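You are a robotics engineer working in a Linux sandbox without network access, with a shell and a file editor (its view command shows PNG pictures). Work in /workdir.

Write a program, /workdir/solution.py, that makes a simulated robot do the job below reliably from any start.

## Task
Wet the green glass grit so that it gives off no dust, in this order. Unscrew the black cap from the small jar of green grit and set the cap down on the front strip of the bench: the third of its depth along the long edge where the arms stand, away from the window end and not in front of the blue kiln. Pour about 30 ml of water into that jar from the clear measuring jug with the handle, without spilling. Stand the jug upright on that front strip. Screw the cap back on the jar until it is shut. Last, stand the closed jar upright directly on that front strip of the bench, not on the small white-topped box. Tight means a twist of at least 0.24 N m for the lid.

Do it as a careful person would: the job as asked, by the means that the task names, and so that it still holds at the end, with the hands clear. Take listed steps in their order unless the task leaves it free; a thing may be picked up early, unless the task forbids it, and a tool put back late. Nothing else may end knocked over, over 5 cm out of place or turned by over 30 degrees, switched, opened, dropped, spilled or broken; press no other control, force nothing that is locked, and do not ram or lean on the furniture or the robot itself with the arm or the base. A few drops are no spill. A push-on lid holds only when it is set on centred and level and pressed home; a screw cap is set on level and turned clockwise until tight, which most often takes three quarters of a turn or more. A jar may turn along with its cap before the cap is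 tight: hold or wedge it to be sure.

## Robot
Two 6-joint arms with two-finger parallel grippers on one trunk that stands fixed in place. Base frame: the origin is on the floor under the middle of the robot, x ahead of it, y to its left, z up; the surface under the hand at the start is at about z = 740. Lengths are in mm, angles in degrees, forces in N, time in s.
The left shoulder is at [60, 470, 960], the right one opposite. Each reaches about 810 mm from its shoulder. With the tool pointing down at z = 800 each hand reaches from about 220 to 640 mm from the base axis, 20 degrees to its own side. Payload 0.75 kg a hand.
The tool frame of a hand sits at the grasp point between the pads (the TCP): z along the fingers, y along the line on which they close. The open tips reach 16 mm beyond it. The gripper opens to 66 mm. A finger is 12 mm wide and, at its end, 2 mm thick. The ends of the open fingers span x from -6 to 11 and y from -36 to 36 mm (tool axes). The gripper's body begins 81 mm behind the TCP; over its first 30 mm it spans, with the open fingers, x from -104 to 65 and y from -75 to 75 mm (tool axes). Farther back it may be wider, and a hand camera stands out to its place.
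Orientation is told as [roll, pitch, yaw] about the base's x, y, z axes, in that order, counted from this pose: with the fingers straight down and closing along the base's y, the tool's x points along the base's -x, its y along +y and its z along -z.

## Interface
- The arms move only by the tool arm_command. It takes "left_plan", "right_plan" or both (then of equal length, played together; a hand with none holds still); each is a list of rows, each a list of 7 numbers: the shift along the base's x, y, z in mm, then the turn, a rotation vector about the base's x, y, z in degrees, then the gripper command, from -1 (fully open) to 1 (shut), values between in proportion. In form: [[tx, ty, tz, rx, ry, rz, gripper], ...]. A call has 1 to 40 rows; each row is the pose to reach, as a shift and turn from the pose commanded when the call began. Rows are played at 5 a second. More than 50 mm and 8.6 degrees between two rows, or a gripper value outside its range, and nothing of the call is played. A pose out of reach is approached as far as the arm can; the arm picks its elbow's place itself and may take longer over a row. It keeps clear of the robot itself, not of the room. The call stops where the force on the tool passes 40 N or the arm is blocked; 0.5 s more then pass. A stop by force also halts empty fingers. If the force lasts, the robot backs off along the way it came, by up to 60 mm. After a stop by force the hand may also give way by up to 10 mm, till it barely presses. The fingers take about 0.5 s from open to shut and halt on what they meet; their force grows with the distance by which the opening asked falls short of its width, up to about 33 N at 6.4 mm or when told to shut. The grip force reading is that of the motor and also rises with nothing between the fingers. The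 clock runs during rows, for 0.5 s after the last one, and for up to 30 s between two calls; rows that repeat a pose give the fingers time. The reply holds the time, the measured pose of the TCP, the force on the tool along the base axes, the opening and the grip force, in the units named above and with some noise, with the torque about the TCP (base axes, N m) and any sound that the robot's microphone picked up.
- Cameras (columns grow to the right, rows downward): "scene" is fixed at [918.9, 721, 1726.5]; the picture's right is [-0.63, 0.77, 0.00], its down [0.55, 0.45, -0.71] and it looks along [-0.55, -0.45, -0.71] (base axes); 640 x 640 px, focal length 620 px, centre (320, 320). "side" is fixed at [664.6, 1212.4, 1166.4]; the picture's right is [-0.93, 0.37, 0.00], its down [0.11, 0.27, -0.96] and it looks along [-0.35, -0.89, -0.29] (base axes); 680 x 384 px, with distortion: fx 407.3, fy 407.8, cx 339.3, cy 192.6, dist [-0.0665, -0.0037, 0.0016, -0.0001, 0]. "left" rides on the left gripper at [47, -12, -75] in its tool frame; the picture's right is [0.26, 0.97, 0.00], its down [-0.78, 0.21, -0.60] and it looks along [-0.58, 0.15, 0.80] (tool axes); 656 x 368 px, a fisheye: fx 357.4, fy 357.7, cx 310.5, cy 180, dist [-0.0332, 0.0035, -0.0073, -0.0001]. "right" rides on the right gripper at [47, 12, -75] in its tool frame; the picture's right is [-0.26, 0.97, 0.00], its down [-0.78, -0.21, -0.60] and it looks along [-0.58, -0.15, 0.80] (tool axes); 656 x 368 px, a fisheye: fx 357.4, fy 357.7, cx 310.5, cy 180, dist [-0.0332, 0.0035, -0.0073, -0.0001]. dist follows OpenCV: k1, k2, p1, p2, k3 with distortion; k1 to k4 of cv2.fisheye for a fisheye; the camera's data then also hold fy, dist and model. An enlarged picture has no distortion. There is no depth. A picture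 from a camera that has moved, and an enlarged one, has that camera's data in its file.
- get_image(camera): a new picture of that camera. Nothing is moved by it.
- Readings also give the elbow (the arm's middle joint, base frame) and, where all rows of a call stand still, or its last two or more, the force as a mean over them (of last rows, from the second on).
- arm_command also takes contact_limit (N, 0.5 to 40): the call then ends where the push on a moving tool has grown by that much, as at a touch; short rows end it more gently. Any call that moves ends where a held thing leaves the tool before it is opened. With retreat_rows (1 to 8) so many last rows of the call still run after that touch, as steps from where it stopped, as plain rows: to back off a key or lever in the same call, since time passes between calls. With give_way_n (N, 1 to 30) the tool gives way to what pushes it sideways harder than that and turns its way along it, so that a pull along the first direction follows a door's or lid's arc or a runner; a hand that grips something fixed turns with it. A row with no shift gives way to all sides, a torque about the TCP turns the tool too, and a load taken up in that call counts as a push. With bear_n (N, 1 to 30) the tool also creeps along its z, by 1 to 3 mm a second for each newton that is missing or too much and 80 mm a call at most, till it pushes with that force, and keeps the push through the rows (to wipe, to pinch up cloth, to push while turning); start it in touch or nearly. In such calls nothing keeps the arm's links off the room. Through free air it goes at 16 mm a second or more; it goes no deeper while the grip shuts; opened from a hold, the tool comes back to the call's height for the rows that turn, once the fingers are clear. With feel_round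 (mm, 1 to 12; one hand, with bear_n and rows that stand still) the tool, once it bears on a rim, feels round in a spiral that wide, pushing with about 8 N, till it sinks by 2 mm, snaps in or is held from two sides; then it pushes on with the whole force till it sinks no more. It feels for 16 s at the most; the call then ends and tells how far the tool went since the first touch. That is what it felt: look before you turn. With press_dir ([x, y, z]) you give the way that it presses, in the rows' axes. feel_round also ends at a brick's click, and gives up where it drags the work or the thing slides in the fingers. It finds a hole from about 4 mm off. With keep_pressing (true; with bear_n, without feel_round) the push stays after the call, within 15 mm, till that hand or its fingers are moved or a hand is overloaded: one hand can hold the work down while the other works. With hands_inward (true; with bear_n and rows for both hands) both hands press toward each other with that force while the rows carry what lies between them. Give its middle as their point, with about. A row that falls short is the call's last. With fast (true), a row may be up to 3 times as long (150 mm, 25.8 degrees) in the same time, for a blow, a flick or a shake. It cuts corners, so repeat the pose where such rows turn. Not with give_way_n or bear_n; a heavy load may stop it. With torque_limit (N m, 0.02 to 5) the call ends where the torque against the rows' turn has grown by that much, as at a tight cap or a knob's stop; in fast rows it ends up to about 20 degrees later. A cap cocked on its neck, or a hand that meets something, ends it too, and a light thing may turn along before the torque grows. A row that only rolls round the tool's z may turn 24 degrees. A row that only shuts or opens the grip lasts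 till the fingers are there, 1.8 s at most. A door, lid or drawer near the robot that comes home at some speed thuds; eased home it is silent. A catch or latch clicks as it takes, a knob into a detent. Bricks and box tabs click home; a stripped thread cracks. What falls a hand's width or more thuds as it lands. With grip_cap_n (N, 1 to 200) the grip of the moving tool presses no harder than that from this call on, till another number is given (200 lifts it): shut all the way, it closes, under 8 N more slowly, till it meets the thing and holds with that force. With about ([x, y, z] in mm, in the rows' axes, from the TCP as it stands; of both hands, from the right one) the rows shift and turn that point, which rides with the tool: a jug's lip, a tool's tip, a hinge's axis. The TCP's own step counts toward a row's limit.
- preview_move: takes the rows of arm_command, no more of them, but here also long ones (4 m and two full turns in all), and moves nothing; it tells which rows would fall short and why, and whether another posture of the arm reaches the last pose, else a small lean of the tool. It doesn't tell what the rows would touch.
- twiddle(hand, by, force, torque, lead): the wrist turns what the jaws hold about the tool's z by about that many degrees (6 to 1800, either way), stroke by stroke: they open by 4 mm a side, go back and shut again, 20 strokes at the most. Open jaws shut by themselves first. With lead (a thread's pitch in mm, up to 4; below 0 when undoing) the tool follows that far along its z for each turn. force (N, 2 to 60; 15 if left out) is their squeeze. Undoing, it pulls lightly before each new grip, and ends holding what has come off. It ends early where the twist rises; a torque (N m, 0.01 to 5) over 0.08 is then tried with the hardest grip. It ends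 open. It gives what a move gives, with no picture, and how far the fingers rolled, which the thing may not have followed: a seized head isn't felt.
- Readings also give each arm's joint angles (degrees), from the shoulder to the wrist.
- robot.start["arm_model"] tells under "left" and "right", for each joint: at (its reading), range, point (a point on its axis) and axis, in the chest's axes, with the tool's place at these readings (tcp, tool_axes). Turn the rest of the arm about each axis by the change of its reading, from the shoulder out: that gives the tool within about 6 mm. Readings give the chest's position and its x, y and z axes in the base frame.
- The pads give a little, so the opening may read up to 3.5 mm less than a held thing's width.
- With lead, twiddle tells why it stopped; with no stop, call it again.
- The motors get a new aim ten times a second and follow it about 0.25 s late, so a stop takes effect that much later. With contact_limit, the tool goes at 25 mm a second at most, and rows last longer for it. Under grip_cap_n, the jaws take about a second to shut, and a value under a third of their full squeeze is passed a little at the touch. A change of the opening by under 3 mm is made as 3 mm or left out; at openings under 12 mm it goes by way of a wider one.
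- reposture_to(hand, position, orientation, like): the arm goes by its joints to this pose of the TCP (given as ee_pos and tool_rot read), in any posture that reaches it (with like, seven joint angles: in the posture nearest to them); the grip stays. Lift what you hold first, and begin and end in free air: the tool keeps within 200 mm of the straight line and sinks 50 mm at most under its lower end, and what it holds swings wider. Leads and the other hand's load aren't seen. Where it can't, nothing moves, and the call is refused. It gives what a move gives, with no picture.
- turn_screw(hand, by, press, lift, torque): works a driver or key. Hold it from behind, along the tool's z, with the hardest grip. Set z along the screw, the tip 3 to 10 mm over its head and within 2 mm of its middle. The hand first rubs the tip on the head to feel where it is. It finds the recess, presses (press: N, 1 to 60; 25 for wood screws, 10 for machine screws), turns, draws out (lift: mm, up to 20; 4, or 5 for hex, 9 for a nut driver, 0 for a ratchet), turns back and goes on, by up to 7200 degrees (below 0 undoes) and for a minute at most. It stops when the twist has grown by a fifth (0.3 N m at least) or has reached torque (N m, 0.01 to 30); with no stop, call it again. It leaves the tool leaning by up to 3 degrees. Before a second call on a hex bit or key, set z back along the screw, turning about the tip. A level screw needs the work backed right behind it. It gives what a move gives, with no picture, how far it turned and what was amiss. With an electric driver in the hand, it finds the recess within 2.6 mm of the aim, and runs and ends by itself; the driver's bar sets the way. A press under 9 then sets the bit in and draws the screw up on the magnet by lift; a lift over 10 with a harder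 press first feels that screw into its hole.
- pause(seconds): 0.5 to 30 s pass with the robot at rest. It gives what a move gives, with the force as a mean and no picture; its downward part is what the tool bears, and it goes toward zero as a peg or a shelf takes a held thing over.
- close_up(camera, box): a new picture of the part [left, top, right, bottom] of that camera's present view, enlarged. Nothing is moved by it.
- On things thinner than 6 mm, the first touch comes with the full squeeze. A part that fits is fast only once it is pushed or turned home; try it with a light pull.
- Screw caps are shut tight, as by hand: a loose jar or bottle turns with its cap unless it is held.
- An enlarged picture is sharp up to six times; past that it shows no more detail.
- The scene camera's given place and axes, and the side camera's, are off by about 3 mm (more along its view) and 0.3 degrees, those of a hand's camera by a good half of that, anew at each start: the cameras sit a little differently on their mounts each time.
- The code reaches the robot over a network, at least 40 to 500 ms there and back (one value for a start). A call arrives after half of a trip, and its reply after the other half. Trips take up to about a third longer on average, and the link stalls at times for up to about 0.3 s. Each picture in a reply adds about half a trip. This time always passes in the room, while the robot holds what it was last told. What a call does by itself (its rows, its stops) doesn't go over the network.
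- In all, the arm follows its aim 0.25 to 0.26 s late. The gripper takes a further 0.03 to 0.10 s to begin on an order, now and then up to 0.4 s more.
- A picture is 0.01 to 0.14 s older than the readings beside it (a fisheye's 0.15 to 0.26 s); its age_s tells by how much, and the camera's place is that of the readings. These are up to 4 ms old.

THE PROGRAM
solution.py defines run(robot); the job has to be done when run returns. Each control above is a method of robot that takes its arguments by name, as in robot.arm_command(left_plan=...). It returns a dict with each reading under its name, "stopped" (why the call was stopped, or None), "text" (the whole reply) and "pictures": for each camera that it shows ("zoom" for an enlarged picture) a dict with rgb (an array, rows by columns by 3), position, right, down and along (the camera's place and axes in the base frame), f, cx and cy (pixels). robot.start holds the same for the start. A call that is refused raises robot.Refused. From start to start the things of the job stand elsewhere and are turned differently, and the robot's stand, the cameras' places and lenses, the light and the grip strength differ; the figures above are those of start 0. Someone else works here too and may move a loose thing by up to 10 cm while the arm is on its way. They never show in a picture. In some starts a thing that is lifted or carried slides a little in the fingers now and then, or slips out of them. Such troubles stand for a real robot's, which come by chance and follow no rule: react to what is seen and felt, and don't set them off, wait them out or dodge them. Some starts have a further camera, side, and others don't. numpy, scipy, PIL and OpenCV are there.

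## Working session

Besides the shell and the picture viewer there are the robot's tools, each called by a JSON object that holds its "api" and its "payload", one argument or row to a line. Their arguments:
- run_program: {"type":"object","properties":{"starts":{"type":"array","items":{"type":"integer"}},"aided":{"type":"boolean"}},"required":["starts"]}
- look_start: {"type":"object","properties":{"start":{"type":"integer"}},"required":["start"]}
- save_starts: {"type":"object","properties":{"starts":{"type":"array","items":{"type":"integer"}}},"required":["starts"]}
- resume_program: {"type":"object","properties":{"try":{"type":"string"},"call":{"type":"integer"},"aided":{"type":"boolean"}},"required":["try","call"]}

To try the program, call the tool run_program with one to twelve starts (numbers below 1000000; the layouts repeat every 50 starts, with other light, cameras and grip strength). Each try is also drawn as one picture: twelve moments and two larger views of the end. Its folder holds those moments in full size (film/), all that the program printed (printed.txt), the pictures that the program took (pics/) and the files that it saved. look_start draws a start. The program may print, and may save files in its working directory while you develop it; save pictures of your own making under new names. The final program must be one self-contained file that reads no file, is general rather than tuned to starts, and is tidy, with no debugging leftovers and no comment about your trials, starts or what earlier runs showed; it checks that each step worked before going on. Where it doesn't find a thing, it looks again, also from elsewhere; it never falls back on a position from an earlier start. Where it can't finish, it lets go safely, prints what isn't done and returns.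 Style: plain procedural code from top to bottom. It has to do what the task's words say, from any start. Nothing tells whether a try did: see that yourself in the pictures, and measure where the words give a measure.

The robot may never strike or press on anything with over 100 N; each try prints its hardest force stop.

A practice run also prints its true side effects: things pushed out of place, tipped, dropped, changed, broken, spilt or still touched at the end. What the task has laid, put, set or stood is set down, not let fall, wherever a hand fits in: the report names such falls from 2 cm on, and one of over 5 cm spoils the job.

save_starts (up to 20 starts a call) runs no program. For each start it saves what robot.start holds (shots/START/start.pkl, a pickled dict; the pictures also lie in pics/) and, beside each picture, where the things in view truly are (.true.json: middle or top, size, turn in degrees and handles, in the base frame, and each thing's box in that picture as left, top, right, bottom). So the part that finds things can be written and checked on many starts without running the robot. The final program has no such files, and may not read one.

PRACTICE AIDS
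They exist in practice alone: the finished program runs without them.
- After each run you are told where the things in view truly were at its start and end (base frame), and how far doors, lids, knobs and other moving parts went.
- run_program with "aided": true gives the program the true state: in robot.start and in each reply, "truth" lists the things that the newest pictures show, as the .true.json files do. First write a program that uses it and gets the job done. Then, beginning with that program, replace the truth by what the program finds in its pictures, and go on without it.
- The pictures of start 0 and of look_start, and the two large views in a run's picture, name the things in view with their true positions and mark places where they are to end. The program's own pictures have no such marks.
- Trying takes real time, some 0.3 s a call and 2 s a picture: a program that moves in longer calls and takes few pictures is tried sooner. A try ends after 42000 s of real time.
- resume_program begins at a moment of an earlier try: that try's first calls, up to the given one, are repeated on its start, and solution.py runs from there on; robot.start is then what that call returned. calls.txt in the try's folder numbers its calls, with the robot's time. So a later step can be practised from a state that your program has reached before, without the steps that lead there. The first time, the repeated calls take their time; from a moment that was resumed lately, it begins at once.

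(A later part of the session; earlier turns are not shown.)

```bash
cd /workdir && cat see.py
```

```text
from arm import *

WALL = np.arange(2, 42, .2)
GRIT = 23.
REVERSE = np.array([1, 1, 1, -1, -1, -1])
GREEN = np.float32([-1, 2, -1])
NOT_BLACK = np.float32([-.5, 2, -.5])


def edge_field(picture, blur, sided):
    """For each pixel, how clearly an edge runs through it: a vector at twice its angle or, if sided, along it."""
    key = ('field', blur, sided)
    if key not in picture:
        shade = cv2.GaussianBlur(np.log(picture['rgb'].astype(np.float32) + 15), (0, 0), .9)
        gx, gy = cv2.Sobel(shade, -1, 1, 0), cv2.Sobel(shade, -1, 0, 1)
        if sided:
            gx, gy = gx @ NOT_BLACK, gy @ NOT_BLACK
            field = np.dstack([gy, -gx]) / np.sqrt(gx ** 2 + gy ** 2 + .3)[..., None]
        else:
            xx, yy, xy = (gx * gx).sum(2), (gy * gy).sum(2), (gx * gy).sum(2)
            field = np.dstack([yy - xx, -2 * xy]) / (xx + yy + 5 * np.median(xx + yy) + 1e-6)[..., None]
        picture[key] = cv2.GaussianBlur(field, (0, 0), blur)
    return picture[key]


def support(picture, points, tangents, slop, sided=False):
    """How well the picture shows an edge along each tangent, give or take slop millimetres; if sided, dark on its left."""
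    distance = norm(points.reshape(-1, 3).mean(0) - picture['position'])
    blur = float(np.clip(round(slop * picture['f'] / distance), 1, 6))
    uv = project(picture, points)
    t = project(picture, points + .3 * tangents) - uv
    u, v = np.moveaxis(t / (np.linalg.norm(t, axis=-1, keepdims=True) + 1e-9), -1, 0)
    u, v = (u, v) if sided else (u * u - v * v, 2 * u * v)
    field = sample(edge_field(picture, blur, sided), uv)
    return (field[..., 0] * u + field[..., 1] * v) * inside(picture, uv)


def arc(radius, z, first=0., last=355., n=72):
    a = np.linspace(first, last, n)
    return np.c_[radius * heading(a) + z * UP, heading(a + 90)]


def line(start, end, n):
    start, end = np.array(start, float), np.array(end, float)
    return np.c_[np.linspace(start, end, n), np.tile((end - start) / norm(end - start), (n, 1))]


def visible_half(eye, radius):
    """The bearings between which an upright cylinder's wall faces the eye."""
    half = np.degrees(np.arccos(min(radius / max(norm(eye[:2]), 1e-3), 1)))
    return bearing(eye) - half, bearing(eye) + half


def cap_outline(eye):
    first, last = visible_half(eye, 22)
    return np.r_[arc(21.9, 12.5, last, first + 360, 50), arc(21.9, 12.3, first, last, 14), arc(22.1, .3, first, last, 30)]


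def skirt_outline(eye):
    """What the hand at the jar sees of a cap just over it, each edge with its dark side on the left."""
    first, last = visible_half(eye, 22)
    left, right = (line(22.1 * heading(a) + UP, 22.1 * heading(a) + 11 * UP, 10) for a in (first, last))
    return np.r_[arc(22.1, .3, first, last, 50), arc(22, 11.5, first, last, 30) * REVERSE, left * REVERSE, right]


def collar_outline(eye):
    first, last = visible_half(eye, 22)
    return np.r_[arc(22, 60, first, last, 30), arc(22, 61, last, first + 360, 30), arc(19, 61.2, first, last, 20),
                 arc(19, 60, last + 20, first + 340, 20)]


def near_collar_outline(eye):
    """The near half of the jar's dark collar, each edge with its dark side on the left."""
    first, last = visible_half(eye, 22)
    return np.r_[arc(22, 60, first - 10, last + 10, 50), arc(19, 61.2, first, last, 30) * REVERSE]


def jar_body_outline(eye):
    sides = [line(26 * heading(a) + 6 * UP, 26 * heading(a) + 44 * UP, 8) for a in visible_half(eye, 26)]
    return np.concatenate(sides + [arc(25, .5, *visible_half(eye, 26), 14)])


def open_jar_outline(eye):
    return np.r_[collar_outline(eye), jar_body_outline(eye)]


def shut_jar_outline(eye):
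    return np.r_[cap_outline(eye - CAP_SEAT * UP) + np.r_[CAP_SEAT * UP, 0, 0, 0], collar_outline(eye)[:30],
                 jar_body_outline(eye)]


def curve(points):
    tangents = np.gradient(points, axis=0)
    return np.c_[points, tangents / np.linalg.norm(tangents, axis=1)[:, None]]


def jug_wall(z):
    return 50.3 + z * 9.7 / 145


def jug_body_outline(eye):
    """The jug's rim, sides and foot, as they look however it is turned."""
    sides = []
    for k in (0, 1):
        foot, top = (jug_wall(z) * heading(visible_half(eye, 50.3 + 9.7 / 145 * eye[2])[k]) + z * UP for z in (8, 130))
        sides.append(line(foot, top, 16))
    return np.concatenate([arc(59.3, 144.3, n=60), arc(49.8, 1, *visible_half(eye, 50), 14)] + sides)


def jug_outline(eye):
    """The jug in its own frame: z up from the foot, x toward the handle."""
    phi = np.r_[np.arange(-180, -40, 7.), np.arange(-40, 40, 3.), np.arange(40, 180, 7.)]
    rim = curve((59.3 + 11.7 * np.exp(-(phi / 16.5) ** 2))[:, None] * heading(180 + phi) + 144.3 * UP)
    marks = [arc(jug_wall(z), z, -110, -104, 3) for z in (120.5, 107.3, 94, 80, 65.7, 50.7)]
    spine = np.r_[line([95, 0, 34], [95, 0, 116], 16), line([66, 0, 131.5], [84, 0, 131.5], 4)]
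    across = np.cross(spine[:, 3:], spine[:, :3] - eye) * [5.5, 11, 5.5]
    across = np.c_[across / np.linalg.norm(across, axis=1)[:, None] * [5.5, 11, 5.5], 0 * across]
    return np.concatenate([rim, jug_body_outline(eye)[60:], spine + across, spine - across] + marks)


def fit(pictures, outline, P, R, spread, sided=False):
    """Pose near (P, R) at which the outline best matches the pictures' edges, and the match from 0 to 1."""
    random, spread = np.random.default_rng(0), np.array(spread, float)
    mean, cov = np.zeros(6), np.diag(spread ** 2)
    for slop in (spread[:3].max() / 2.5, 0):
        shapes = [outline((picture['position'] - P - mean[:3]) @ turn(mean[3:]) @ R) for picture in pictures]
        for count in (600, 300, 200, 200, 150, 150, 150, 150):
            x = random.multivariate_normal(mean, cov, count) * (spread > 0)
            axes = (Rotation.from_rotvec(x[:, 3:], degrees=True).as_matrix() @ R).transpose(0, 2, 1)
            score = np.mean([support(picture, shape[:, :3] @ axes + P + x[:, None, :3], shape[:, 3:] @ axes, slop, sided).mean(1)
                             for picture, shape in zip(pictures, shapes)], 0)
            score -= (np.maximum(abs(x) / (spread + 1e-9) - 2.5, 0) ** 2).sum(1)
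            best = x[np.argsort(-score)[:16]]
            cov = .75 * (best - mean).T @ (best - mean) / 16 + .15 * cov
            mean = best.mean(0)
        cov = 6 * cov + np.diag((spread * .03) ** 2)
    return P + mean[:3], turn(mean[3:]) @ R, float(score.max())


def scan(picture, outline, around, reach, step):
    """The likeliest places of an upright thing on a level grid around a point."""
    ticks = np.arange(-reach, reach + 1, step)
    grid = around + np.stack(np.meshgrid(ticks, ticks, [0.]), -1)[:, :, 0]
    score = np.zeros(grid.shape[:2])
    for i in range(0, len(ticks), 12):
        for j in range(0, len(ticks), 12):
            tile = grid[i:i + 12, j:j + 12]
            shape = outline(picture['position'] - tile.mean((0, 1)))
            score[i:i + 12, j:j + 12] = support(picture, tile[:, :, None] + shape[:, :3], shape[:, 3:], step / 2).mean(-1)
    peaks = score == cv2.dilate(score, np.ones((7, 7)))
    return grid[peaks][np.argsort(-score[peaks])[:4]]


def locate(picture, outline, around, reach):
    """Place, axes and match of an upright thing near a point."""
    found = []
    if outline is jug_outline:
        for P in scan(picture, jug_body_outline, around, reach, 4.):
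            P = fit([picture], jug_body_outline, P, LEVEL, [3, 3, 3, 0, 0, 0])[0]
            turns = [turn(yaw * UP) for yaw in range(0, 360, 4)]
            R = max(turns, key=lambda R: match_at(picture, outline, P, R, 1.5))
            found.append(fit([picture], outline, P, R, [2, 2, 2, 0, 0, 2]))
    else:
        found = [fit([picture], outline, P, LEVEL, [2, 2, 1.5, 0, 0, 0]) for P in scan(picture, outline, around, reach, 2.5)]
    return max(found, key=lambda f: f[2])


def match_at(picture, outline, P, R, slop=0.):
    shape = outline((picture['position'] - P) @ R)
    return float(support(picture, shape[:, :3] @ R.T + P, shape[:, 3:] @ R.T, slop).mean())


def box_outline(box):
    """Points along the edges of the box's white top, and the outward direction at each."""
    t = np.linspace(-.92, .92, 24)
    points = [[55 * s, 85 * a, 0] for s in (1, -1) for a in t] + [[55 * a, 85 * s, 0] for s in (1, -1) for a in t]
    outward = np.repeat([[1., 0, 0], [-1, 0, 0], [0, 1, 0], [0, -1, 0]], len(t), 0)
    R = turn([0, 0, box[2]])
    return np.array(points) @ R.T + at_height(box, BOX_TOP), outward @ R.T


def box_top_outline(eye):
    points, outward = box_outline(np.zeros(3))
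    return np.c_[points, np.cross(UP, outward)]


def find_box(picture):
    """Middle and turn of the white top that has something green on it, or None."""
    grid = np.stack(np.meshgrid(np.arange(120, 680, 2.), np.arange(-480, 320, 2.), [BOX_TOP]), -1)[:, :, 0]
    white = np.log(sample(picture['rgb'].min(2).astype(np.float32), project(picture, grid)) + 20)
    r, g, b = np.moveaxis(sample(picture['rgb'].astype(np.float32), project(picture, grid + 15 * UP)) + 10, 2, 0)
    green = cv2.dilate(cv2.blur(np.clip(4 * (g / np.maximum(r, b) - 1.08), 0, 1), (15, 15)), np.ones((25, 25)))
    weight = (.4 + np.minimum(2 * green, .6)) * inside(picture, project(picture, grid))
    found = []
    for yaw in range(-90, 90, 5):
        points, outward = box_outline([0, 0, yaw])
        kernel = np.zeros((121, 121), np.float32)
        for side in (-1, 1):
            u, v = np.round((points + 5 * side * outward)[:, :2] / 2 + 60).astype(int).T
            kernel[v, u] = -side / len(points)
        score = cv2.filter2D(white, -1, kernel) * weight
        found.append((score.max(), yaw, *grid.reshape(-1, 3)[score.argmax(), :2]))
    score, yaw, x, y = max(found)
    if score < .3:
        return None
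    P, R, _ = fit([picture], box_top_outline, np.array([x, y, 0]), turn(yaw * UP), [1.5, 1.5, 0, 0, 0, 1.5])
    return np.array([P[0], P[1], bearing(R[:, 0])])


def fit_box(picture, camera, x, prior):
    """Refines x until camera(x) shows the box's top where the picture does; None if too little of it is seen."""
    points, outward = box_outline(S['box'])
    white = picture['rgb'].min(2).astype(np.float32)
    for reach in (14, 7, 3, 2):
        view = camera(x)
        uv = project(view, points)
        along = project(view, points + np.cross(UP, outward)) - uv
        n = along[:, ::-1] * [1, -1] / (np.linalg.norm(along, axis=1)[:, None] + 1e-9)
        n *= np.sign(((project(view, points + outward) - uv) * n).sum(1))[:, None]
        s = np.arange(-reach, reach + .01, .25)
        far, near, past, beyond = (sample(white, uv[:, None] + n[:, None] * (s + d)[:, None]) for d in (-3, -.8, .8, 2.5))
        level = np.percentile(sample(white, project(view, points - 6 * outward)), 80)
        drop = (near - past) * (far > .72 * level) * (beyond < .93 * far)
        edge = uv + n * s[drop.argmax(1)][:, None]
        good = (drop.max(1) > .06 * level) & inside(picture, edge)

        def miss(x):
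            return ((project(camera(x), points) - edge) * n).sum(1)[good]
        x = least_squares(lambda x: np.r_[miss(x), prior * x], x, loss='cauchy', f_scale=reach / 4).x
    good[good] = abs(miss(x)) < .8
    print('   box', np.round(x, 1), good.reshape(4, -1).sum(1))  # dev
    return x if good.reshape(4, -1).sum(1).min() >= 7 and good.sum() >= 50 else None


def sight_box(hand):
    """Measures the hand's true pose from the box in its picture and refits the arm's calibration."""
    picture, tcp = look(hand), pose(hand)[0]
    spread = 4 if S['sights'][hand] else 12
    points, outward = box_outline(S['box'])
    soft = cv2.GaussianBlur(picture['rgb'].min(2).astype(np.float32), (0, 0), 2)
    offsets = np.arange(-spread, spread + .1, .75) * picture['f'] / 57.3
    shifts = np.stack(np.meshgrid(offsets, offsets), -1).reshape(-1, 1, 2)
    best, seen = -np.inf, None
    for angle in np.arange(-spread, spread + .1, 2.):
        view = shifted(picture, 0, turn(angle * picture['along']), picture['position'])
        score = np.minimum(sample(soft, project(view, points - 5 * outward) + shifts)
                           - sample(soft, project(view, points + 5 * outward) + shifts), 80).mean(1)
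        if score.max() > best:
            best, seen = score.max(), project(view, points) + shifts[score.argmax()]

    def camera(x):
        return shifted(picture, x[:3], turn(x[3:]), tcp)
    prior = np.repeat([.02, .03], 3)
    x = least_squares(lambda x: np.r_[(project(camera(x), points) - seen).ravel() * .05, 3 * prior * x], np.zeros(6)).x
    x = fit_box(picture, camera, x, prior)
    if x is None or norm(x[:3]) > (14 if S['sights'][hand] else 50):
        return False
    P, R = forward(hand, joints(hand), S['errors'][hand])
    S['sights'][hand] = S['sights'][hand][-5:] + [(joints(hand), P + x[:3], turn(x[3:]) @ R)]

    def miss(errors):
        terms = []
        for q, P, R in S['sights'][hand]:
            p, r = forward(hand, q, errors)
            terms.append(np.r_[(p - P) / 2, rotvec(r @ R.T) / .4])
        return np.concatenate(terms[:-1] + [4 * terms[-1], errors / [.7, .7, .7, 3, 2, 5, 4, 4, 4, 10, 10, 4]])
    S['errors'][hand] = least_squares(miss, S['errors'][hand]).x
    return True


def across(picture, point, change):
    """The part of a point's shift that the picture can tell, which is that across the line of sight."""
    sight = point - picture['position']
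    return change - sight * (change @ sight) / (sight @ sight)


def unrolled(picture, foot):
    """The logarithm of the colours on the jar's near wall, in rows at the heights WALL."""
    points = foot + 23.5 * heading(bearing(picture['position'] - foot) + np.arange(-50, 50, .5)) + WALL[:, None, None] * UP
    return sample(np.log(cv2.GaussianBlur(picture['rgb'].astype(np.float32), (0, 0), 1.2) + 8), project(picture, points))


def register(before, now):
    """The second image shifted onto the first, and how alike they are."""
    scores = cv2.matchTemplate(now @ GREEN, (before @ GREEN)[8:-8, 8:-8], cv2.TM_CCOEFF_NORMED)
    _, alike, _, peak = cv2.minMaxLoc(cv2.resize(scores, None, fx=5, fy=5, interpolation=cv2.INTER_CUBIC))
    u, v = 8 - (np.array(peak) - 2) / 5
    return cv2.warpAffine(now, np.float32([[1, 0, u], [0, 1, v]]), now.shape[1::-1], borderMode=cv2.BORDER_REPLICATE), alike


def water_line(before, now, least):
    """The height of the water: grit pales under it, most of all at its edge, and over the grit it shows as a bright band."""
    green = before @ GREEN - np.percentile((before @ GREEN)[WALL < GRIT], 10)
    weight = np.clip(green, 0, .5) ** 2 * (WALL < GRIT)[:, None]
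    paled = (np.clip((before - now) @ GREEN / np.maximum(green, .15), -.1, .7) * weight).sum(1) / (weight.sum(1) + 2)
    score = paled + .03 * np.cumsum((np.clip(paled, 0, .28) - .16) * (WALL > least)) - (WALL < least - 1)
    level = max(WALL[score.argmax()], least) if paled[score.argmax()] > .25 else least
    if level < GRIT - 3:
        return level
    lighter = cv2.blur((now - before).mean(2), (1, 5))
    over = WALL[:-20] - GRIT
    band = (np.median(lighter[:-20] - lighter[20:], 1) - .008 * over) * (over > 0)
    return max(WALL[band.argmax()] - 1, level) if band.max() > .06 else level


def slit(picture, foot):
    """How clearly light shows between the jar's collar and a cap that is nearly down."""
    points = foot + 22 * heading(bearing(picture['position'] - foot) + np.arange(-40, 40, 1.5))
    shade = np.log(picture['rgb'].astype(np.float32) + 15) @ NOT_BLACK
    rows = sample(shade, project(picture, points + np.arange(59.5, 72, .25)[:, None, None] * UP))
    return float(np.clip(np.minimum(rows[10:-10] - rows[:-20], rows[10:-10] - rows[20:]), -.1, .5).mean(1).max())
```

```bash
cd /workdir && cat devt.py solution.py lg.py sm.py; ls; diff job.py job_029.py | head -150
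```

```text
"""dev only: logging wrappers"""
import sys, time, pickle, traceback, numpy as np
import arm
from arm import S
LOG=[]; T0=time.time()
def store(e):
    with open('log.stream','ab') as f: pickle.dump(e,f)
def install(*mods):
    raw_call, raw_look, raw_zoom = arm.call, arm.look, arm.zoom
    def call(control, **a):
        r=raw_call(control, **a); S['calls']=S.get('calls',0)+1
        if 'truth' in r:
            jars=[t for t in r['truth'] if t['name']=='lid']
            T={t['name']:t for t in r['truth'] if t['name']!='lid'}
            for t in jars:
                if t['centre'][0]<S.get('jarx',600)+200: T['lid']=t
            S['truth']=T
        if control not in ('get_image','close_up'):
            h='left' if 'left_plan' in a or a.get('hand')=='left' else 'right'
            f=sys._getframe(1); names=[]
            while f and len(names)<3:
                if f.f_code.co_name not in ('follow','call'): names.append(f.f_code.co_name)
                f=f.f_back
            p,R=arm.pose(h)
            print('%3d %5.1f %s %-22s'%(S['calls'],r['t'],h[0],'<'.join(names[:2])),np.round(p,1),'q',arm.joints(h),'F',r[h+'_wrist_force'],r[h+'_wrist_torque'],'o',r[h+'_opening'])
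            if h=='right' and S['holds']['left'][0]=='jar': print('          left',np.round(arm.pose('left')[0],1),r['left_wrist_force'],r['left_opening'])
            extra=[l for l in r['text'].split('\n') if not l.startswith(('left_','right_','chest','t:')) and 'joints allow' not in l and 'stops so far' not in l]
            if extra: print('   >>',extra)
            watch()
        return r
    def keep(cam,p):
        store(dict(tag=sys._getframe(2).f_code.co_name,camera=cam,call=S['calls'],picture=p,truth=S.get('truth'),errors=dict(S['errors']),box=S.get('box'),
            now={k:v for k,v in S['now'].items() if k not in('pictures','truth')},poses={h:arm.pose(h) for h in('left','right')})); watch()
    def look(c): p=raw_look(c); keep(c,p); return p
    def zoom(c,*a): p=raw_zoom(c,*a); keep(c+'_zoom',p); return p
    for m in (arm,)+mods: m.call,m.look,m.zoom=call,look,zoom
LAST={}
def watch():
    o=''
    for n in ('green frit jar','lid','measuring jug','dark lens box'):
        t=S.get('truth',{}).get(n)
        if not t: continue
        v=[*t['centre'],t['yaw'],t['tilt']]
        if n not in LAST or np.abs(np.array(v)-LAST[n]).max()>1.5:
            LAST[n]=v; o+='  %s %s'%(n.split()[-1],[int(x) for x in v])
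    if o: print('         true'+o)
def dev(body):
    np.set_printoptions(precision=1,suppress=True,linewidth=250)
    out,sys.stdout=sys.stdout,open('out.txt','w',buffering=1)
    st=S['robot'].start
    if 'truth' in st and 'truth' not in S:
        S['truth']={t['name']:t for t in st['truth'] if t['name']!='lid'}; S['jarx']=S['truth']['green frit jar']['centre'][0]
    try: body()
    except Exception:
        traceback.print_exc(file=sys.stdout); traceback.print_exc(file=out,limit=-2)
    sys.stdout.flush(); sys.stdout=out
    pickle.dump({k:v for k,v in S.items() if k!='robot'},open('state.pkl','wb'))
def checkpoint(name):
    print('CHECKPOINT',name,S['calls'],'real',round(time.time()-T0)); sys.stdout.flush()
    pickle.dump({k:v for k,v in S.items() if k!='robot'},open('cp_%s.pkl'%name,'wb'))
def restore(robot,run,name):
    S.update(pickle.load(open('/workdir/runs/%s/cp_%s.pkl'%(run,name),'rb')),robot=robot)
    if 'left_ee_pos' in robot.start: S['now']=robot.start
def offline(run,name=None):
    np.set_printoptions(precision=1,suppress=True,linewidth=250)
    S.update(pickle.load(open('/workdir/runs/%s/%s.pkl'%(run,'cp_'+name if name else 'state'),'rb')))
    return load(run)
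def load(run):
    import os
    d='/workdir/runs/%s/'%run
    if os.path.exists(d+'log.pkl'): return pickle.load(open(d+'log.pkl','rb'))
    L=[]
    with open(d+'log.stream','rb') as f:
        while True:
            try: L.append(pickle.load(f))
            except Exception: return L
import sys,os; sys.path.insert(0,'/workdir')
import arm, see, job, devt
def run(robot):
    arm.begin(robot); devt.install(see,job); devt.dev(lambda: job.work(job.STEPS))
import sys,re
# compact log view: lg.py RUN [from to]
t=open(f'runs/{sys.argv[1]}/out.txt').read().split('\n')
a,b=(int(x) for x in sys.argv[2:4]) if len(sys.argv)>3 else (0,9999)
n=0
for l in t:
    m=re.match(r' *(\d+) +[\d.]+ [lr] ',l)
    if m: n=int(m.group(1))
    if a<=n<=b:
        l=re.sub(r' +',' ',l).replace('[ ','[').replace(' ]',']')
        if '-f' not in sys.argv: l=re.sub(r' F \[.*?\] \[.*?\]','',l)
        l=l.replace('the force on the tool changed by as much as was asked; the commanded pose now lies on the row\'s line, as far along as the tool got','CONTACT')
        print(l[:230])
import sys,glob,re
# summary of a batch: sm.py 030
for d in sorted(glob.glob('runs/%s_start*'%sys.argv[1]),key=lambda d:int(d.split('start')[1])):
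    t=open(d+'/out.txt').read().split('\n'); n=0; o=[]; ml=[]; push=0
    for l in t:
        m=re.match(r' *(\d+) +[\d.]+ [lr] (\S+)',l)
        if m:
            n=int(m.group(1)); push+=m.group(2).startswith('seat_cap<')
        if l.startswith('   DASH'): w=l.split(); ml.append('%s:%s'%(w[2][:4],w[-1]))
        if l.startswith(('TROUBLE','   turned','Done','Stopped','   REFUSED','Traceback')): o.append('%d %s'%(n,l.strip()[:110]))
    print(d[5:],' '.join(ml),'| pushes',push,'| aims',sum('watch' in l for l in t)); print('     ',' || '.join(o))
__pycache__
ana1.py
ana2.py
ana3.py
arm.py
arm_029.py
cal.pkl
core.py
devt.py
dv.py
exp.py
flow.pkl
job.py
job0.py
job_026.py
job_027.py
job_029.py
lg.py
lib.py
old_fitting.py
pics
runs
see.py
see_026.py
see_029.py
sheet.py
shots
sm.py
solution.py
start0
t1.py
t10.py
t11.py
t12.py
t13.py
t14.py
t15.py
t16.py
t17.py
t18.py
t19.py
t2.py
t20.py
t21.py
t22.py
t23.py
t24.py
t25.py
t26.py
t27.py
t28.py
t29.py
t3.py
t30.py
t31.py
t32.py
t33.py
t34.py
t35.py
t36.py
t37.py
t38.py
t39.py
t4.py
t40.py
t41.py
t42.py
t5.py
t6.py
t7.py
t8.py
t9.py
view
vis.py
walls.pkl
12,13c12
< SETBACK = 23.5
< CLEARANCE = 2.5
---
> V = dict(back=26, gap=2, rate=1.3, hold=2, fall=5)  # dev
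133c132
<     S.update(level=JAR_FLOOR, poured=0., tilt=66., jar=box, jug=at_height(box + [0, 285, 0], BENCH), park=at_height(box + [10, -165, 0], BENCH),
---
>     S.update(level=JAR_FLOOR, poured=0., tilt=69., jar=box, jug=at_height(box + [0, 285, 0], BENCH), park=at_height(box + [10, -165, 0], BENCH),
200d198
<     S['sag'] = sag_of('right')
248,257d245
< def look_at_collar(spread):
<     """A picture from the hand that holds the jar, which also tells where the jar now is."""
<     picture = look('left')
<     foot, _, match = fit([picture], near_collar_outline, S['jar'], LEVEL, [spread, spread, .8, 0, 0, 0], sided=True)
<     print('   collar', foot, foot - S['jar'], round(match, 2))  # dev
<     if match > .46:
<         S['jar'] = foot
<     return picture
< 
< 
259,260c247,249
<     """Where the cap's lower rim is, measured from the jar's foot, or None."""
<     picture = look_at_collar(min(spread, 2))
---
>     """Where the cap's lower rim is, measured from the jar's foot, as the hand that holds the jar sees it."""
>     picture = look('left')
>     S['jar'], _, collar = fit([picture], near_collar_outline, S['jar'], LEVEL, [1.5, 1.5, 1, 0, 0, 0])
262,265c251,253
<         rim, _, match = fit([picture], skirt_outline, S['jar'] + guess, LEVEL,
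<                             widen * np.array([spread, spread, 1.2, 0, 0, 0]), sided=True)
<         print('   gap', rim - S['jar'], 'guess', guess, round(match, 2))  # dev
<         if match > .38:
---
>         rim, _, skirt = fit([picture], skirt_outline, S['jar'] + guess, LEVEL, widen * np.array([spread, spread, 1.2, 0, 0, 0]))
>         print('   gap', rim - S['jar'], 'guess', guess, S['jar'], round(collar, 2), round(skirt, 2))  # dev
>         if min(collar, skirt) > .36:
266a255
>     raise Missed('the cap cannot be made out on the jar')
275,282c264,265
< def unload():
<     """Takes back whatever push the right hand has built up on the cap."""
<     follow('right', [joints('right')], sag=S['sag'])
< 
< 
< def regrip(spin, place):
<     """Lets go of the cap on the jar, turns the wrist to this angle and grips the cap again at the place."""
<     unload()
---
> def regrip(angle):
>     """Lets go of the cap on the jar, turns the wrist and grips the cap again."""
285,286c268
<     roll('right', spin - joints('right')[5])
<     centre('right', 0 * UP, place, 2)
---
>     roll('right', angle)
291d272
<     """Undoes the cap stroke by stroke until it can be lifted off the neck."""
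292a274
>     cap_gap(CAP_SEAT * UP, 1)  # dev
294c276
<     start, spin = pose('right')[0], joints('right')[5]
---
>     start = pose('right')[0]
297,310c279,286
<     for strokes in ((1, 2, 3), (3, 3), (3, 3)):
<         for done in strokes:
<             regrip(spin, start + .7 * done * UP)
<             roll('right', -STROKE, rise=1)
<         P, R = pose('right')
<         move('right', P + 14 * UP, R, step=4)
<         gap = cap_gap(pose('right')[0] - start + CAP_SEAT * UP, 2.5)
<         if gap is not None and gap[2] > 70.5:
<             S['shut'], S['cap'] = False, S['jar']
<             S['holds']['right'] = 'cap', opening('right')
<             return
<         move('right', P, R, step=4)
<     unload()
<     raise Missed('the cap did not come off')
---
>     for _ in range(3):
>         regrip(STROKE)
>         roll('right', -STROKE, rise=1)
>     shift('right', 11 * UP, step=4)
>     if cap_gap(pose('right')[0] - start + CAP_SEAT * UP, 2.5)[2] < 71.5:
>         raise Missed('the cap did not come off')
>     S['shut'], S['cap'] = False, S['jar']
>     S['holds']['right'] = 'cap', opening('right')
377c353
<     return S['jar'] + (MOUTH + height) * UP + SETBACK * heading(pour_course())
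---
>     return S['jar'] + (MOUTH + height) * UP + V['back'] * heading(pour_course())
423,429c399,402
< def tipped(q, height, tilt):
<     """The joint angles q with the wrist changed to give this height of the spout and tilt of the jug."""
<     goal, wrist = np.r_[spout_goal(height), tilt], np.eye(6)[3:]
< 
<     def miss(x):
<         return np.r_[(spout_place(q + x @ wrist) - goal) * [1, 1, 2, 10], .05 * x]
<     return q + least_squares(miss, np.zeros(3)).x @ wrist
---
> def tipped(q, height, tilt, free=(3, 4, 5)):
>     """Joint angles near q for this height of the spout and tilt of the jug, by the wrist alone unless others are free."""
>     goal, free = np.r_[spout_goal(height), tilt], np.eye(6)[list(free)]
>     return q + least_squares(lambda x: np.r_[(spout_place(q + x @ free) - goal) * [1, 1, 2, 10], .05 * x], 0 * free[:, 0]).x @ free
439c412
<     return tipped(inverse('left', *pour_pose(71, CLEARANCE))[0], height, SAFE_TILT)
---
>     return tipped(inverse('left', *pour_pose(71, height))[0], height, SAFE_TILT)
448,454c421
<     goal = ready_pose(16)
<     for rows in (8, 3, 3, 3):
<         follow('left', glide(joints('left'), goal, rows), relax=False)
<         print('   arm miss', goal - joints('left'))  # dev
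<         if abs(goal - joints('left'))[:3].max() < .28:
<             break
<     follow('left', glide(joints('left'), tipped(joints('left'), CLEARANCE + 4, SAFE_TILT), 6))
---
>     follow('left', glide(joints('left'), ready_pose(V['gap'] + 4), 8))
455a423,429
>     for _ in range(5):
>         q = joints('left')
>         miss = spout_goal(V['gap']) - spout_place(q)[:3]
>         print('   spout miss', miss)  # dev
>         if norm(miss * [1, 1, 2]) < 2.5:
>             return
>         follow('left', glide(q, tipped(q, V['gap'], SAFE_TILT, (0, 2, 3, 4, 5)), 4))
468,469c442,444
<     back = tipped(q, spout_place(q)[2] - spout_goal(0)[2] + 3, SAFE_TILT)
<     follow('left', glide(q, back, 8) + glide(back, tipped(back, 22, SAFE_TILT), 6), relax=False)
---
>     back = tipped(q, spout_place(q)[2] - spout_goal(0)[2], SAFE_TILT)
>     follow('left', glide(q, back, 8), relax=False)
>     shift('left', 20 * UP, step=5)
475,477c450,452
<     peak = tipped(q, CLEARANCE, tilt)
<     rise = glide(q, peak, int((tilt - spout_place(q)[3]) / 1.3) + 2)
<     follow('left', rise + [peak] * 2 + glide(peak, tipped(peak, CLEARANCE, tilt - 7), 5), relax=False)
---
>     peak = tipped(q, V['gap'], tilt)
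>     rise = glide(q, peak, int((tilt - spout_place(q)[3]) / V['rate']) + 2)
>     follow('left', rise + [peak] * V['hold'] + glide(peak, tipped(peak, V['gap'], tilt - 7), V['fall']), relax=False)
482c457
<     width, tilt, wanted = opening('left'), S['tilt'] - 3, 0.
---
>     width, tilt = opening('left'), S['tilt'] - 3
487c462,463
<         S['tilt'], S['poured'] = tilt, max(gauge(), before + wanted / 3 * (before > 15))
---
```

```bash
cd /workdir && cp job.py job_030.py && cp arm.py arm_030.py && cp see.py see_030.py; grep -n "CHECKPOINT" runs/030_start22/out.txt; python3 - <<'E'
import re
t=open('runs/030_start22/out.txt').read().split('\n')
i=[k for k,l in enumerate(t) if 'CHECKPOINT picked' in l][0]
for l in t[i:i+60]:
    l=re.sub(r' +',' ',l).replace('[ ','[').replace(' ]',']')
    print(l[:200])
E
```

```text
6:CHECKPOINT survey 5 real 8
34:CHECKPOINT ready_jug 25 real 47
116:CHECKPOINT open_jar 66 real 174
133:CHECKPOINT jug 84 real 205
142:CHECKPOINT brought 88 real 224
188:CHECKPOINT poured 113 real 1834
189:CHECKPOINT wet_grit 113 real 1834
210:CHECKPOINT stand_jug 129 real 2017
231:CHECKPOINT picked 143 real 2097
249:CHECKPOINT over 151 real 2121
449:CHECKPOINT picked 241 real 2676
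467:CHECKPOINT over 249 real 2693
622:CHECKPOINT picked 320 real 2928
639:CHECKPOINT over 328 real 2942
724:CHECKPOINT tight 364 real 3044
729:CHECKPOINT shut_jar 367 real 3049
746:CHECKPOINT stand_jar 377 real 3070
CHECKPOINT picked 143 real 2097
 cap [1. 0.1 18.9] [-4.1 2. 0.] 0.82
146 248.3 r reposture<go [433.2 -153.7 959.7] q [40.5 28.4 68.7 -0.7 84.8 -141.3] F [-16.0, -14.1, -5.1] [0.17, -0.39, 0.02] o 42.5
 left [434.2 -150.8 846.3] [-0.7, 0.3, 1.2] 48.7
 true lid [431, -154, 947, -88, 1]
147 249.9 r move<seat_cap [434.2 -149.3 919.2] q [40.8 30.8 72.4 -0.5 78.9 -141.6] F [3.2, 2.2, 5.9] [-0.4, 0.29, 0.0] o 42.5
 left [434.4 -151. 846.3] [-0.8, 1.3, 1.7] 48.7
 true lid [432, -149, 906, -87, 1]
148 252.1 r move<seat_cap [431.8 -149.4 903.8] q [41. 30.8 75.6 -0.7 75.1 -141.3] F [6.4, 6.7, 0.9] [-0.18, 0.03, 0.0] o 42.5
 left [434.4 -151.1 846.3] [-0.9, 2.1, 1.0] 48.7
 true lid [430, -149, 891, -87, 0]
 collar [433.6 -149.1 808.1] [-0.6 1.1 2.] 0.55
 gap [0.4 1.5 79.3] guess [-1.4 0.4 78.8] 0.56
150 253.6 r move<seat_cap [431.4 -149.8 900.4] q [41. 30.8 76.3 -0.8 74.3 -141.3] F [3.3, 4.4, -1.6] [-0.11, 0.07, -0.01] o 42.5
 left [434.4 -151.1 846.3] [0.2, 1.5, 0.2] 48.7
 true lid [429, -150, 888, -87, 0]
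 collar [433.6 -149. 808.2] [0.1 0. 0.1] 0.57
 gap [-0.3 1.1 76.2] guess [-0.1 1.1 75.9] 0.55
CHECKPOINT over 151 real 2121
152 255.0 r centre<seat_cap [432.5 -151.2 900.6] q [40.8 30.7 76.3 -0.8 74.3 -141.5] F [7.9, 7.4, 0.0] [-0.2, 0.14, -0.02] o 42.5
 left [434.4 -151.1 846.3] [-0.6, 2.3, 1.8] 48.7
 true lid [431, -151, 888, -87, 0]
153 256.2 r centre<seat_cap [431.8 -152. 899.3] q [40.8 30.7 76.6 -0.8 74.2 -141.5] F [14.8, 11.5, 1.0] [-0.34, 0.32, 0.03] o 42.5
 left [434.4 -151.1 846.3] [-0.6, 1.5, 1.3] 48.7
 true lid [430, -152, 886, -87, 1]
154 257.4 r centre<seat_cap [431.3 -151.8 899.5] q [40.9 30.7 76.6 -0.8 74.3 -141.4] F [5.9, 6.1, -1.6] [-0.11, 0.09, 0.02] o 42.5
 left [434.5 -151.1 846.3] [-0.3, 0.7, 0.5] 48.7
155 258.6 r centre<seat_cap [430.8 -150.8 901.5] q [41. 30.7 76.2 -0.8 74.7 -141.3] F [3.4, 2.4, -3.1] [0.06, -0.1, 0.04] o 42.5
 left [434.5 -151.1 846.3] [-0.8, 0.1, 0.0] 48.7
 true lid [429, -151, 889, -87, 1]
156 259.8 r centre<seat_cap [430.9 -150.7 901.9] q [41. 30.7 76.2 -0.8 74.7 -141.3] F [0.3, 0.8, -3.3] [0.04, -0.07, -0.01] o 42.5
 left [434.5 -151.1 846.3] [0.2, 1.2, 1.5] 48.7
157 260.9 r centre<seat_cap [431.2 -150.2 902.3] q [41. 30.6 76.1 -0.8 74.7 -141.3] F [-2.7, -1.0, -5.0] [0.21, -0.27, 0.04] o 42.5
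 left [434.5 -151.1 846.3] [-1.1, 2.0, 1.1] 48.7
158 262.9 r seat_cap<shut_jar [431.4 -150.2 899.1] q [41. 31.2 75.9 -0.7 74.8 -141.3] F [-12.9, -10.8, -3.8] [0.29, -0.36, -0.01] o 42.5
 left [434.5 -151.1 846.2] [-0.9, 1.2, 1.2] 48.7
 true lid [429, -150, 886, -87, 1]
 collar [433.8 -149.1 808.2] [0.1 -0.1 -0.] 0.57
 gap [-0.8 1.1 74.5] guess [-0.4 0.6 74.8] 0.52
160 264.4 r unload<seat_cap [431.2 -149.9 899.4] q [41. 31.2 75.8 -0.6 74.9 -141.4] F [0.2, 1.3, -3.9] [0.23, -0.37, -0.02] o 42.5
 left [434.5 -151.1 846.2] [-1.9, -0.1, 0.8] 48.7
161 265.6 r centre<seat_cap [431. -152.5 899.9] q [40.7 31.1 75.8 -0.5 75.4 -141.6] F [2.6, 2.3, -3.3] [-0.01, -0.12, 0.0] o 42.5
 left [434.5 -151.1 846.2] [-0.4, 2.0, 0.4] 48.7
 true lid [429, -152, 887, -87, 1]
162 266.8 r centre<seat_cap [431.6 -152.1 900.6] q [40.7 31.1 75.7 -0.6 75.4 -141.6] F [2.4, 2.4, -3.3] [-0.11, 0.21, -0.03] o 42.5
 left [434.6 -151.1 846.2] [-0.9, 1.1, 0.6] 48.7
163 267.9 r centre<seat_cap [431.8 -152. 900.9] q [40.7 31.1 75.7 -0.6 75.4 -141.6] F [-0.5, -0.7, -1.9] [-0.17, 0.3, 0.0] o 42.5
 left [434.6 -151.1 846.2] [0.0, -0.4, 1.0] 48.7
164 269.1 r centre<seat_cap [432.3 -151.6 901.3] q [40.8 31.1 75.6 -0.7 75.3 -141.5] F [-2.8, -3.3, -3.1] [-0.28, 0.39, 0.0] o 42.5
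 left [434.6 -151.1 846.2] [0.3, -0.1, 0.3] 48.7
165 271.1 r seat_cap<shut_jar [433.9 -149.9 898.3] q [40.7 31.4 75.5 -0.6 74.6 -141.5] F [-9.1, -7.8, -2.7] [0.29, -0.31, 0.0] o 42.5
 left [434.6 -151.1 846.2] [-1.4, 0.6, 0.0] 48.7
 true lid [432, -150, 885, -87, 1]
 collar [433.7 -148.9 808.1] [-0.1 0.2 -0.1] 0.58
 gap [1.9 1. 74.1] guess [1.8 1.4 73.7] 0.55
167 272.6 r unload<seat_cap [434.1 -149.7 898.4] q [40.7 31.4 75.5 -0.5 74.6 -141.6] F [10.3, 9.9, 0.7] [-0.3, 0.36, -0.05] o 42.5
 left [434.6 -151.1 846.2] [-0.2, 1.3, 0.7] 48.7
168 273.8 r centre<seat_cap [432.6 -151.9 898.8] q [40.7 31.4 75.5 -0.6 75.4 -141.6] F [8.1, 7.5, -1.4] [0.01, -0.15, -0.02] o 42.5
 left [434.6 -151.1 846.2] [-0.4, 1.1, 0.7] 48.7
 true lid [430, -152, 886, -87, 1]
```

```bash
cd /workdir && grep -n "def seat_cap" -A45 job_029.py; grep -n "def centre" -A16 arm_029.py
```

```text
543:def seat_cap():
544-    """Lowers the held cap over the jar's neck, centring it by what the hand at the jar sees."""
545-    picture, (P, R) = look('right'), pose('right')
546-    rim, axes, match = fit([picture], cap_outline, P - TOP_GRIP * UP, LEVEL, [2, 2, 2, 2, 2, 0])
547-    print('   cap', R.T @ (rim - P), rotvec(axes), round(match, 2))  # dev
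548-    if match < .4 or norm(rotvec(axes)[:2]) > 6:
549-        raise Missed('the cap sits askew in the fingers')
550-    rim = R.T @ (rim - P)
551-    S['jar'] = foot = fit([look('left')], collar_outline, S['jar'], LEVEL, [2, 2, 1, 0, 0, 0])[0]
552-    hover('right', foot, foot[2] + 160, spin=clear_spin())
553-    R = overhead('right', foot, clear_spin())
554-
555-    def measure(spread):
556-        """The jar's foot by the right arm's readings, and the cap's place from there."""
557-        P, R = pose('right')
558-        gap = cap_gap(P + R @ rim - foot, spread)
559-        return P + R @ rim - gap, gap
560-    move('right', foot + 100 * UP - R @ rim, R, step=15, relax=False)
561-    for height, spread in ((81, 3.5), (77, 1.5)):
562-        move('right', foot + height * UP - R @ rim, R, step=4)
563-        foot, gap = measure(spread)
564-    checkpoint('over')  # dev
565-    for _ in range(8):
566-        centre('right', rim, foot + [-.2, .1, 0], .45)
567-        q, reach = joints('right'), norm((foot - SHOULDER['right'])[:2])
568-        drop = np.eye(6)[1] * np.degrees((gap[2] - 67) / reach)
569-        follow('right', [q + drop * s for s in np.linspace(.2, 1, 5)])
570-        foot, gap = measure(1.2)
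571-        if gap[2] < 71:
572-            return
573-    raise Missed('the cap does not go over the neck')
574-
575-
576-def screw_down():
577-    """Turns the seated cap stroke by stroke until it resists, and does so again when gripped afresh."""
578-    resisted = 0
579-    for _ in range(9):
580-        start = joints('right')[5]
581-        resisted = resisted + 1 if roll('right', STROKE, rise=-1, step=4, torque_limit=.3) else 0
582-        cap_gap(66 * UP, 1)  # dev
583-        if not S['shut'] and cap_gap(67 * UP, 1.2)[2] > 70.5:
584-            raise Missed('the cap does not take the thread')
585-        S['shut'] = True
586-        regrip(start - joints('right')[5])
587-        if resisted == 2:
588-            break
323:def centre(hand, point, goal, within=.5):
324-    """Brings a point of the tool frame over the goal, by the waist and the wrist's pitch alone."""
325-    for _ in range(6):
326-        q, (P, R) = joints(hand), pose(hand)
327-        miss = (goal - P - R @ point)[:2]
328-        if norm(miss) < within:
329-            break
330-        steps = np.eye(6)[[0, 4]]
331-        places = [p + r @ point for p, r in (forward(hand, q + step) for step in (0, *steps))]
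332-        follow(hand, [q + np.linalg.solve((places[1:] - places[0])[:, :2].T, miss) @ steps])
333-    return norm(miss)
```

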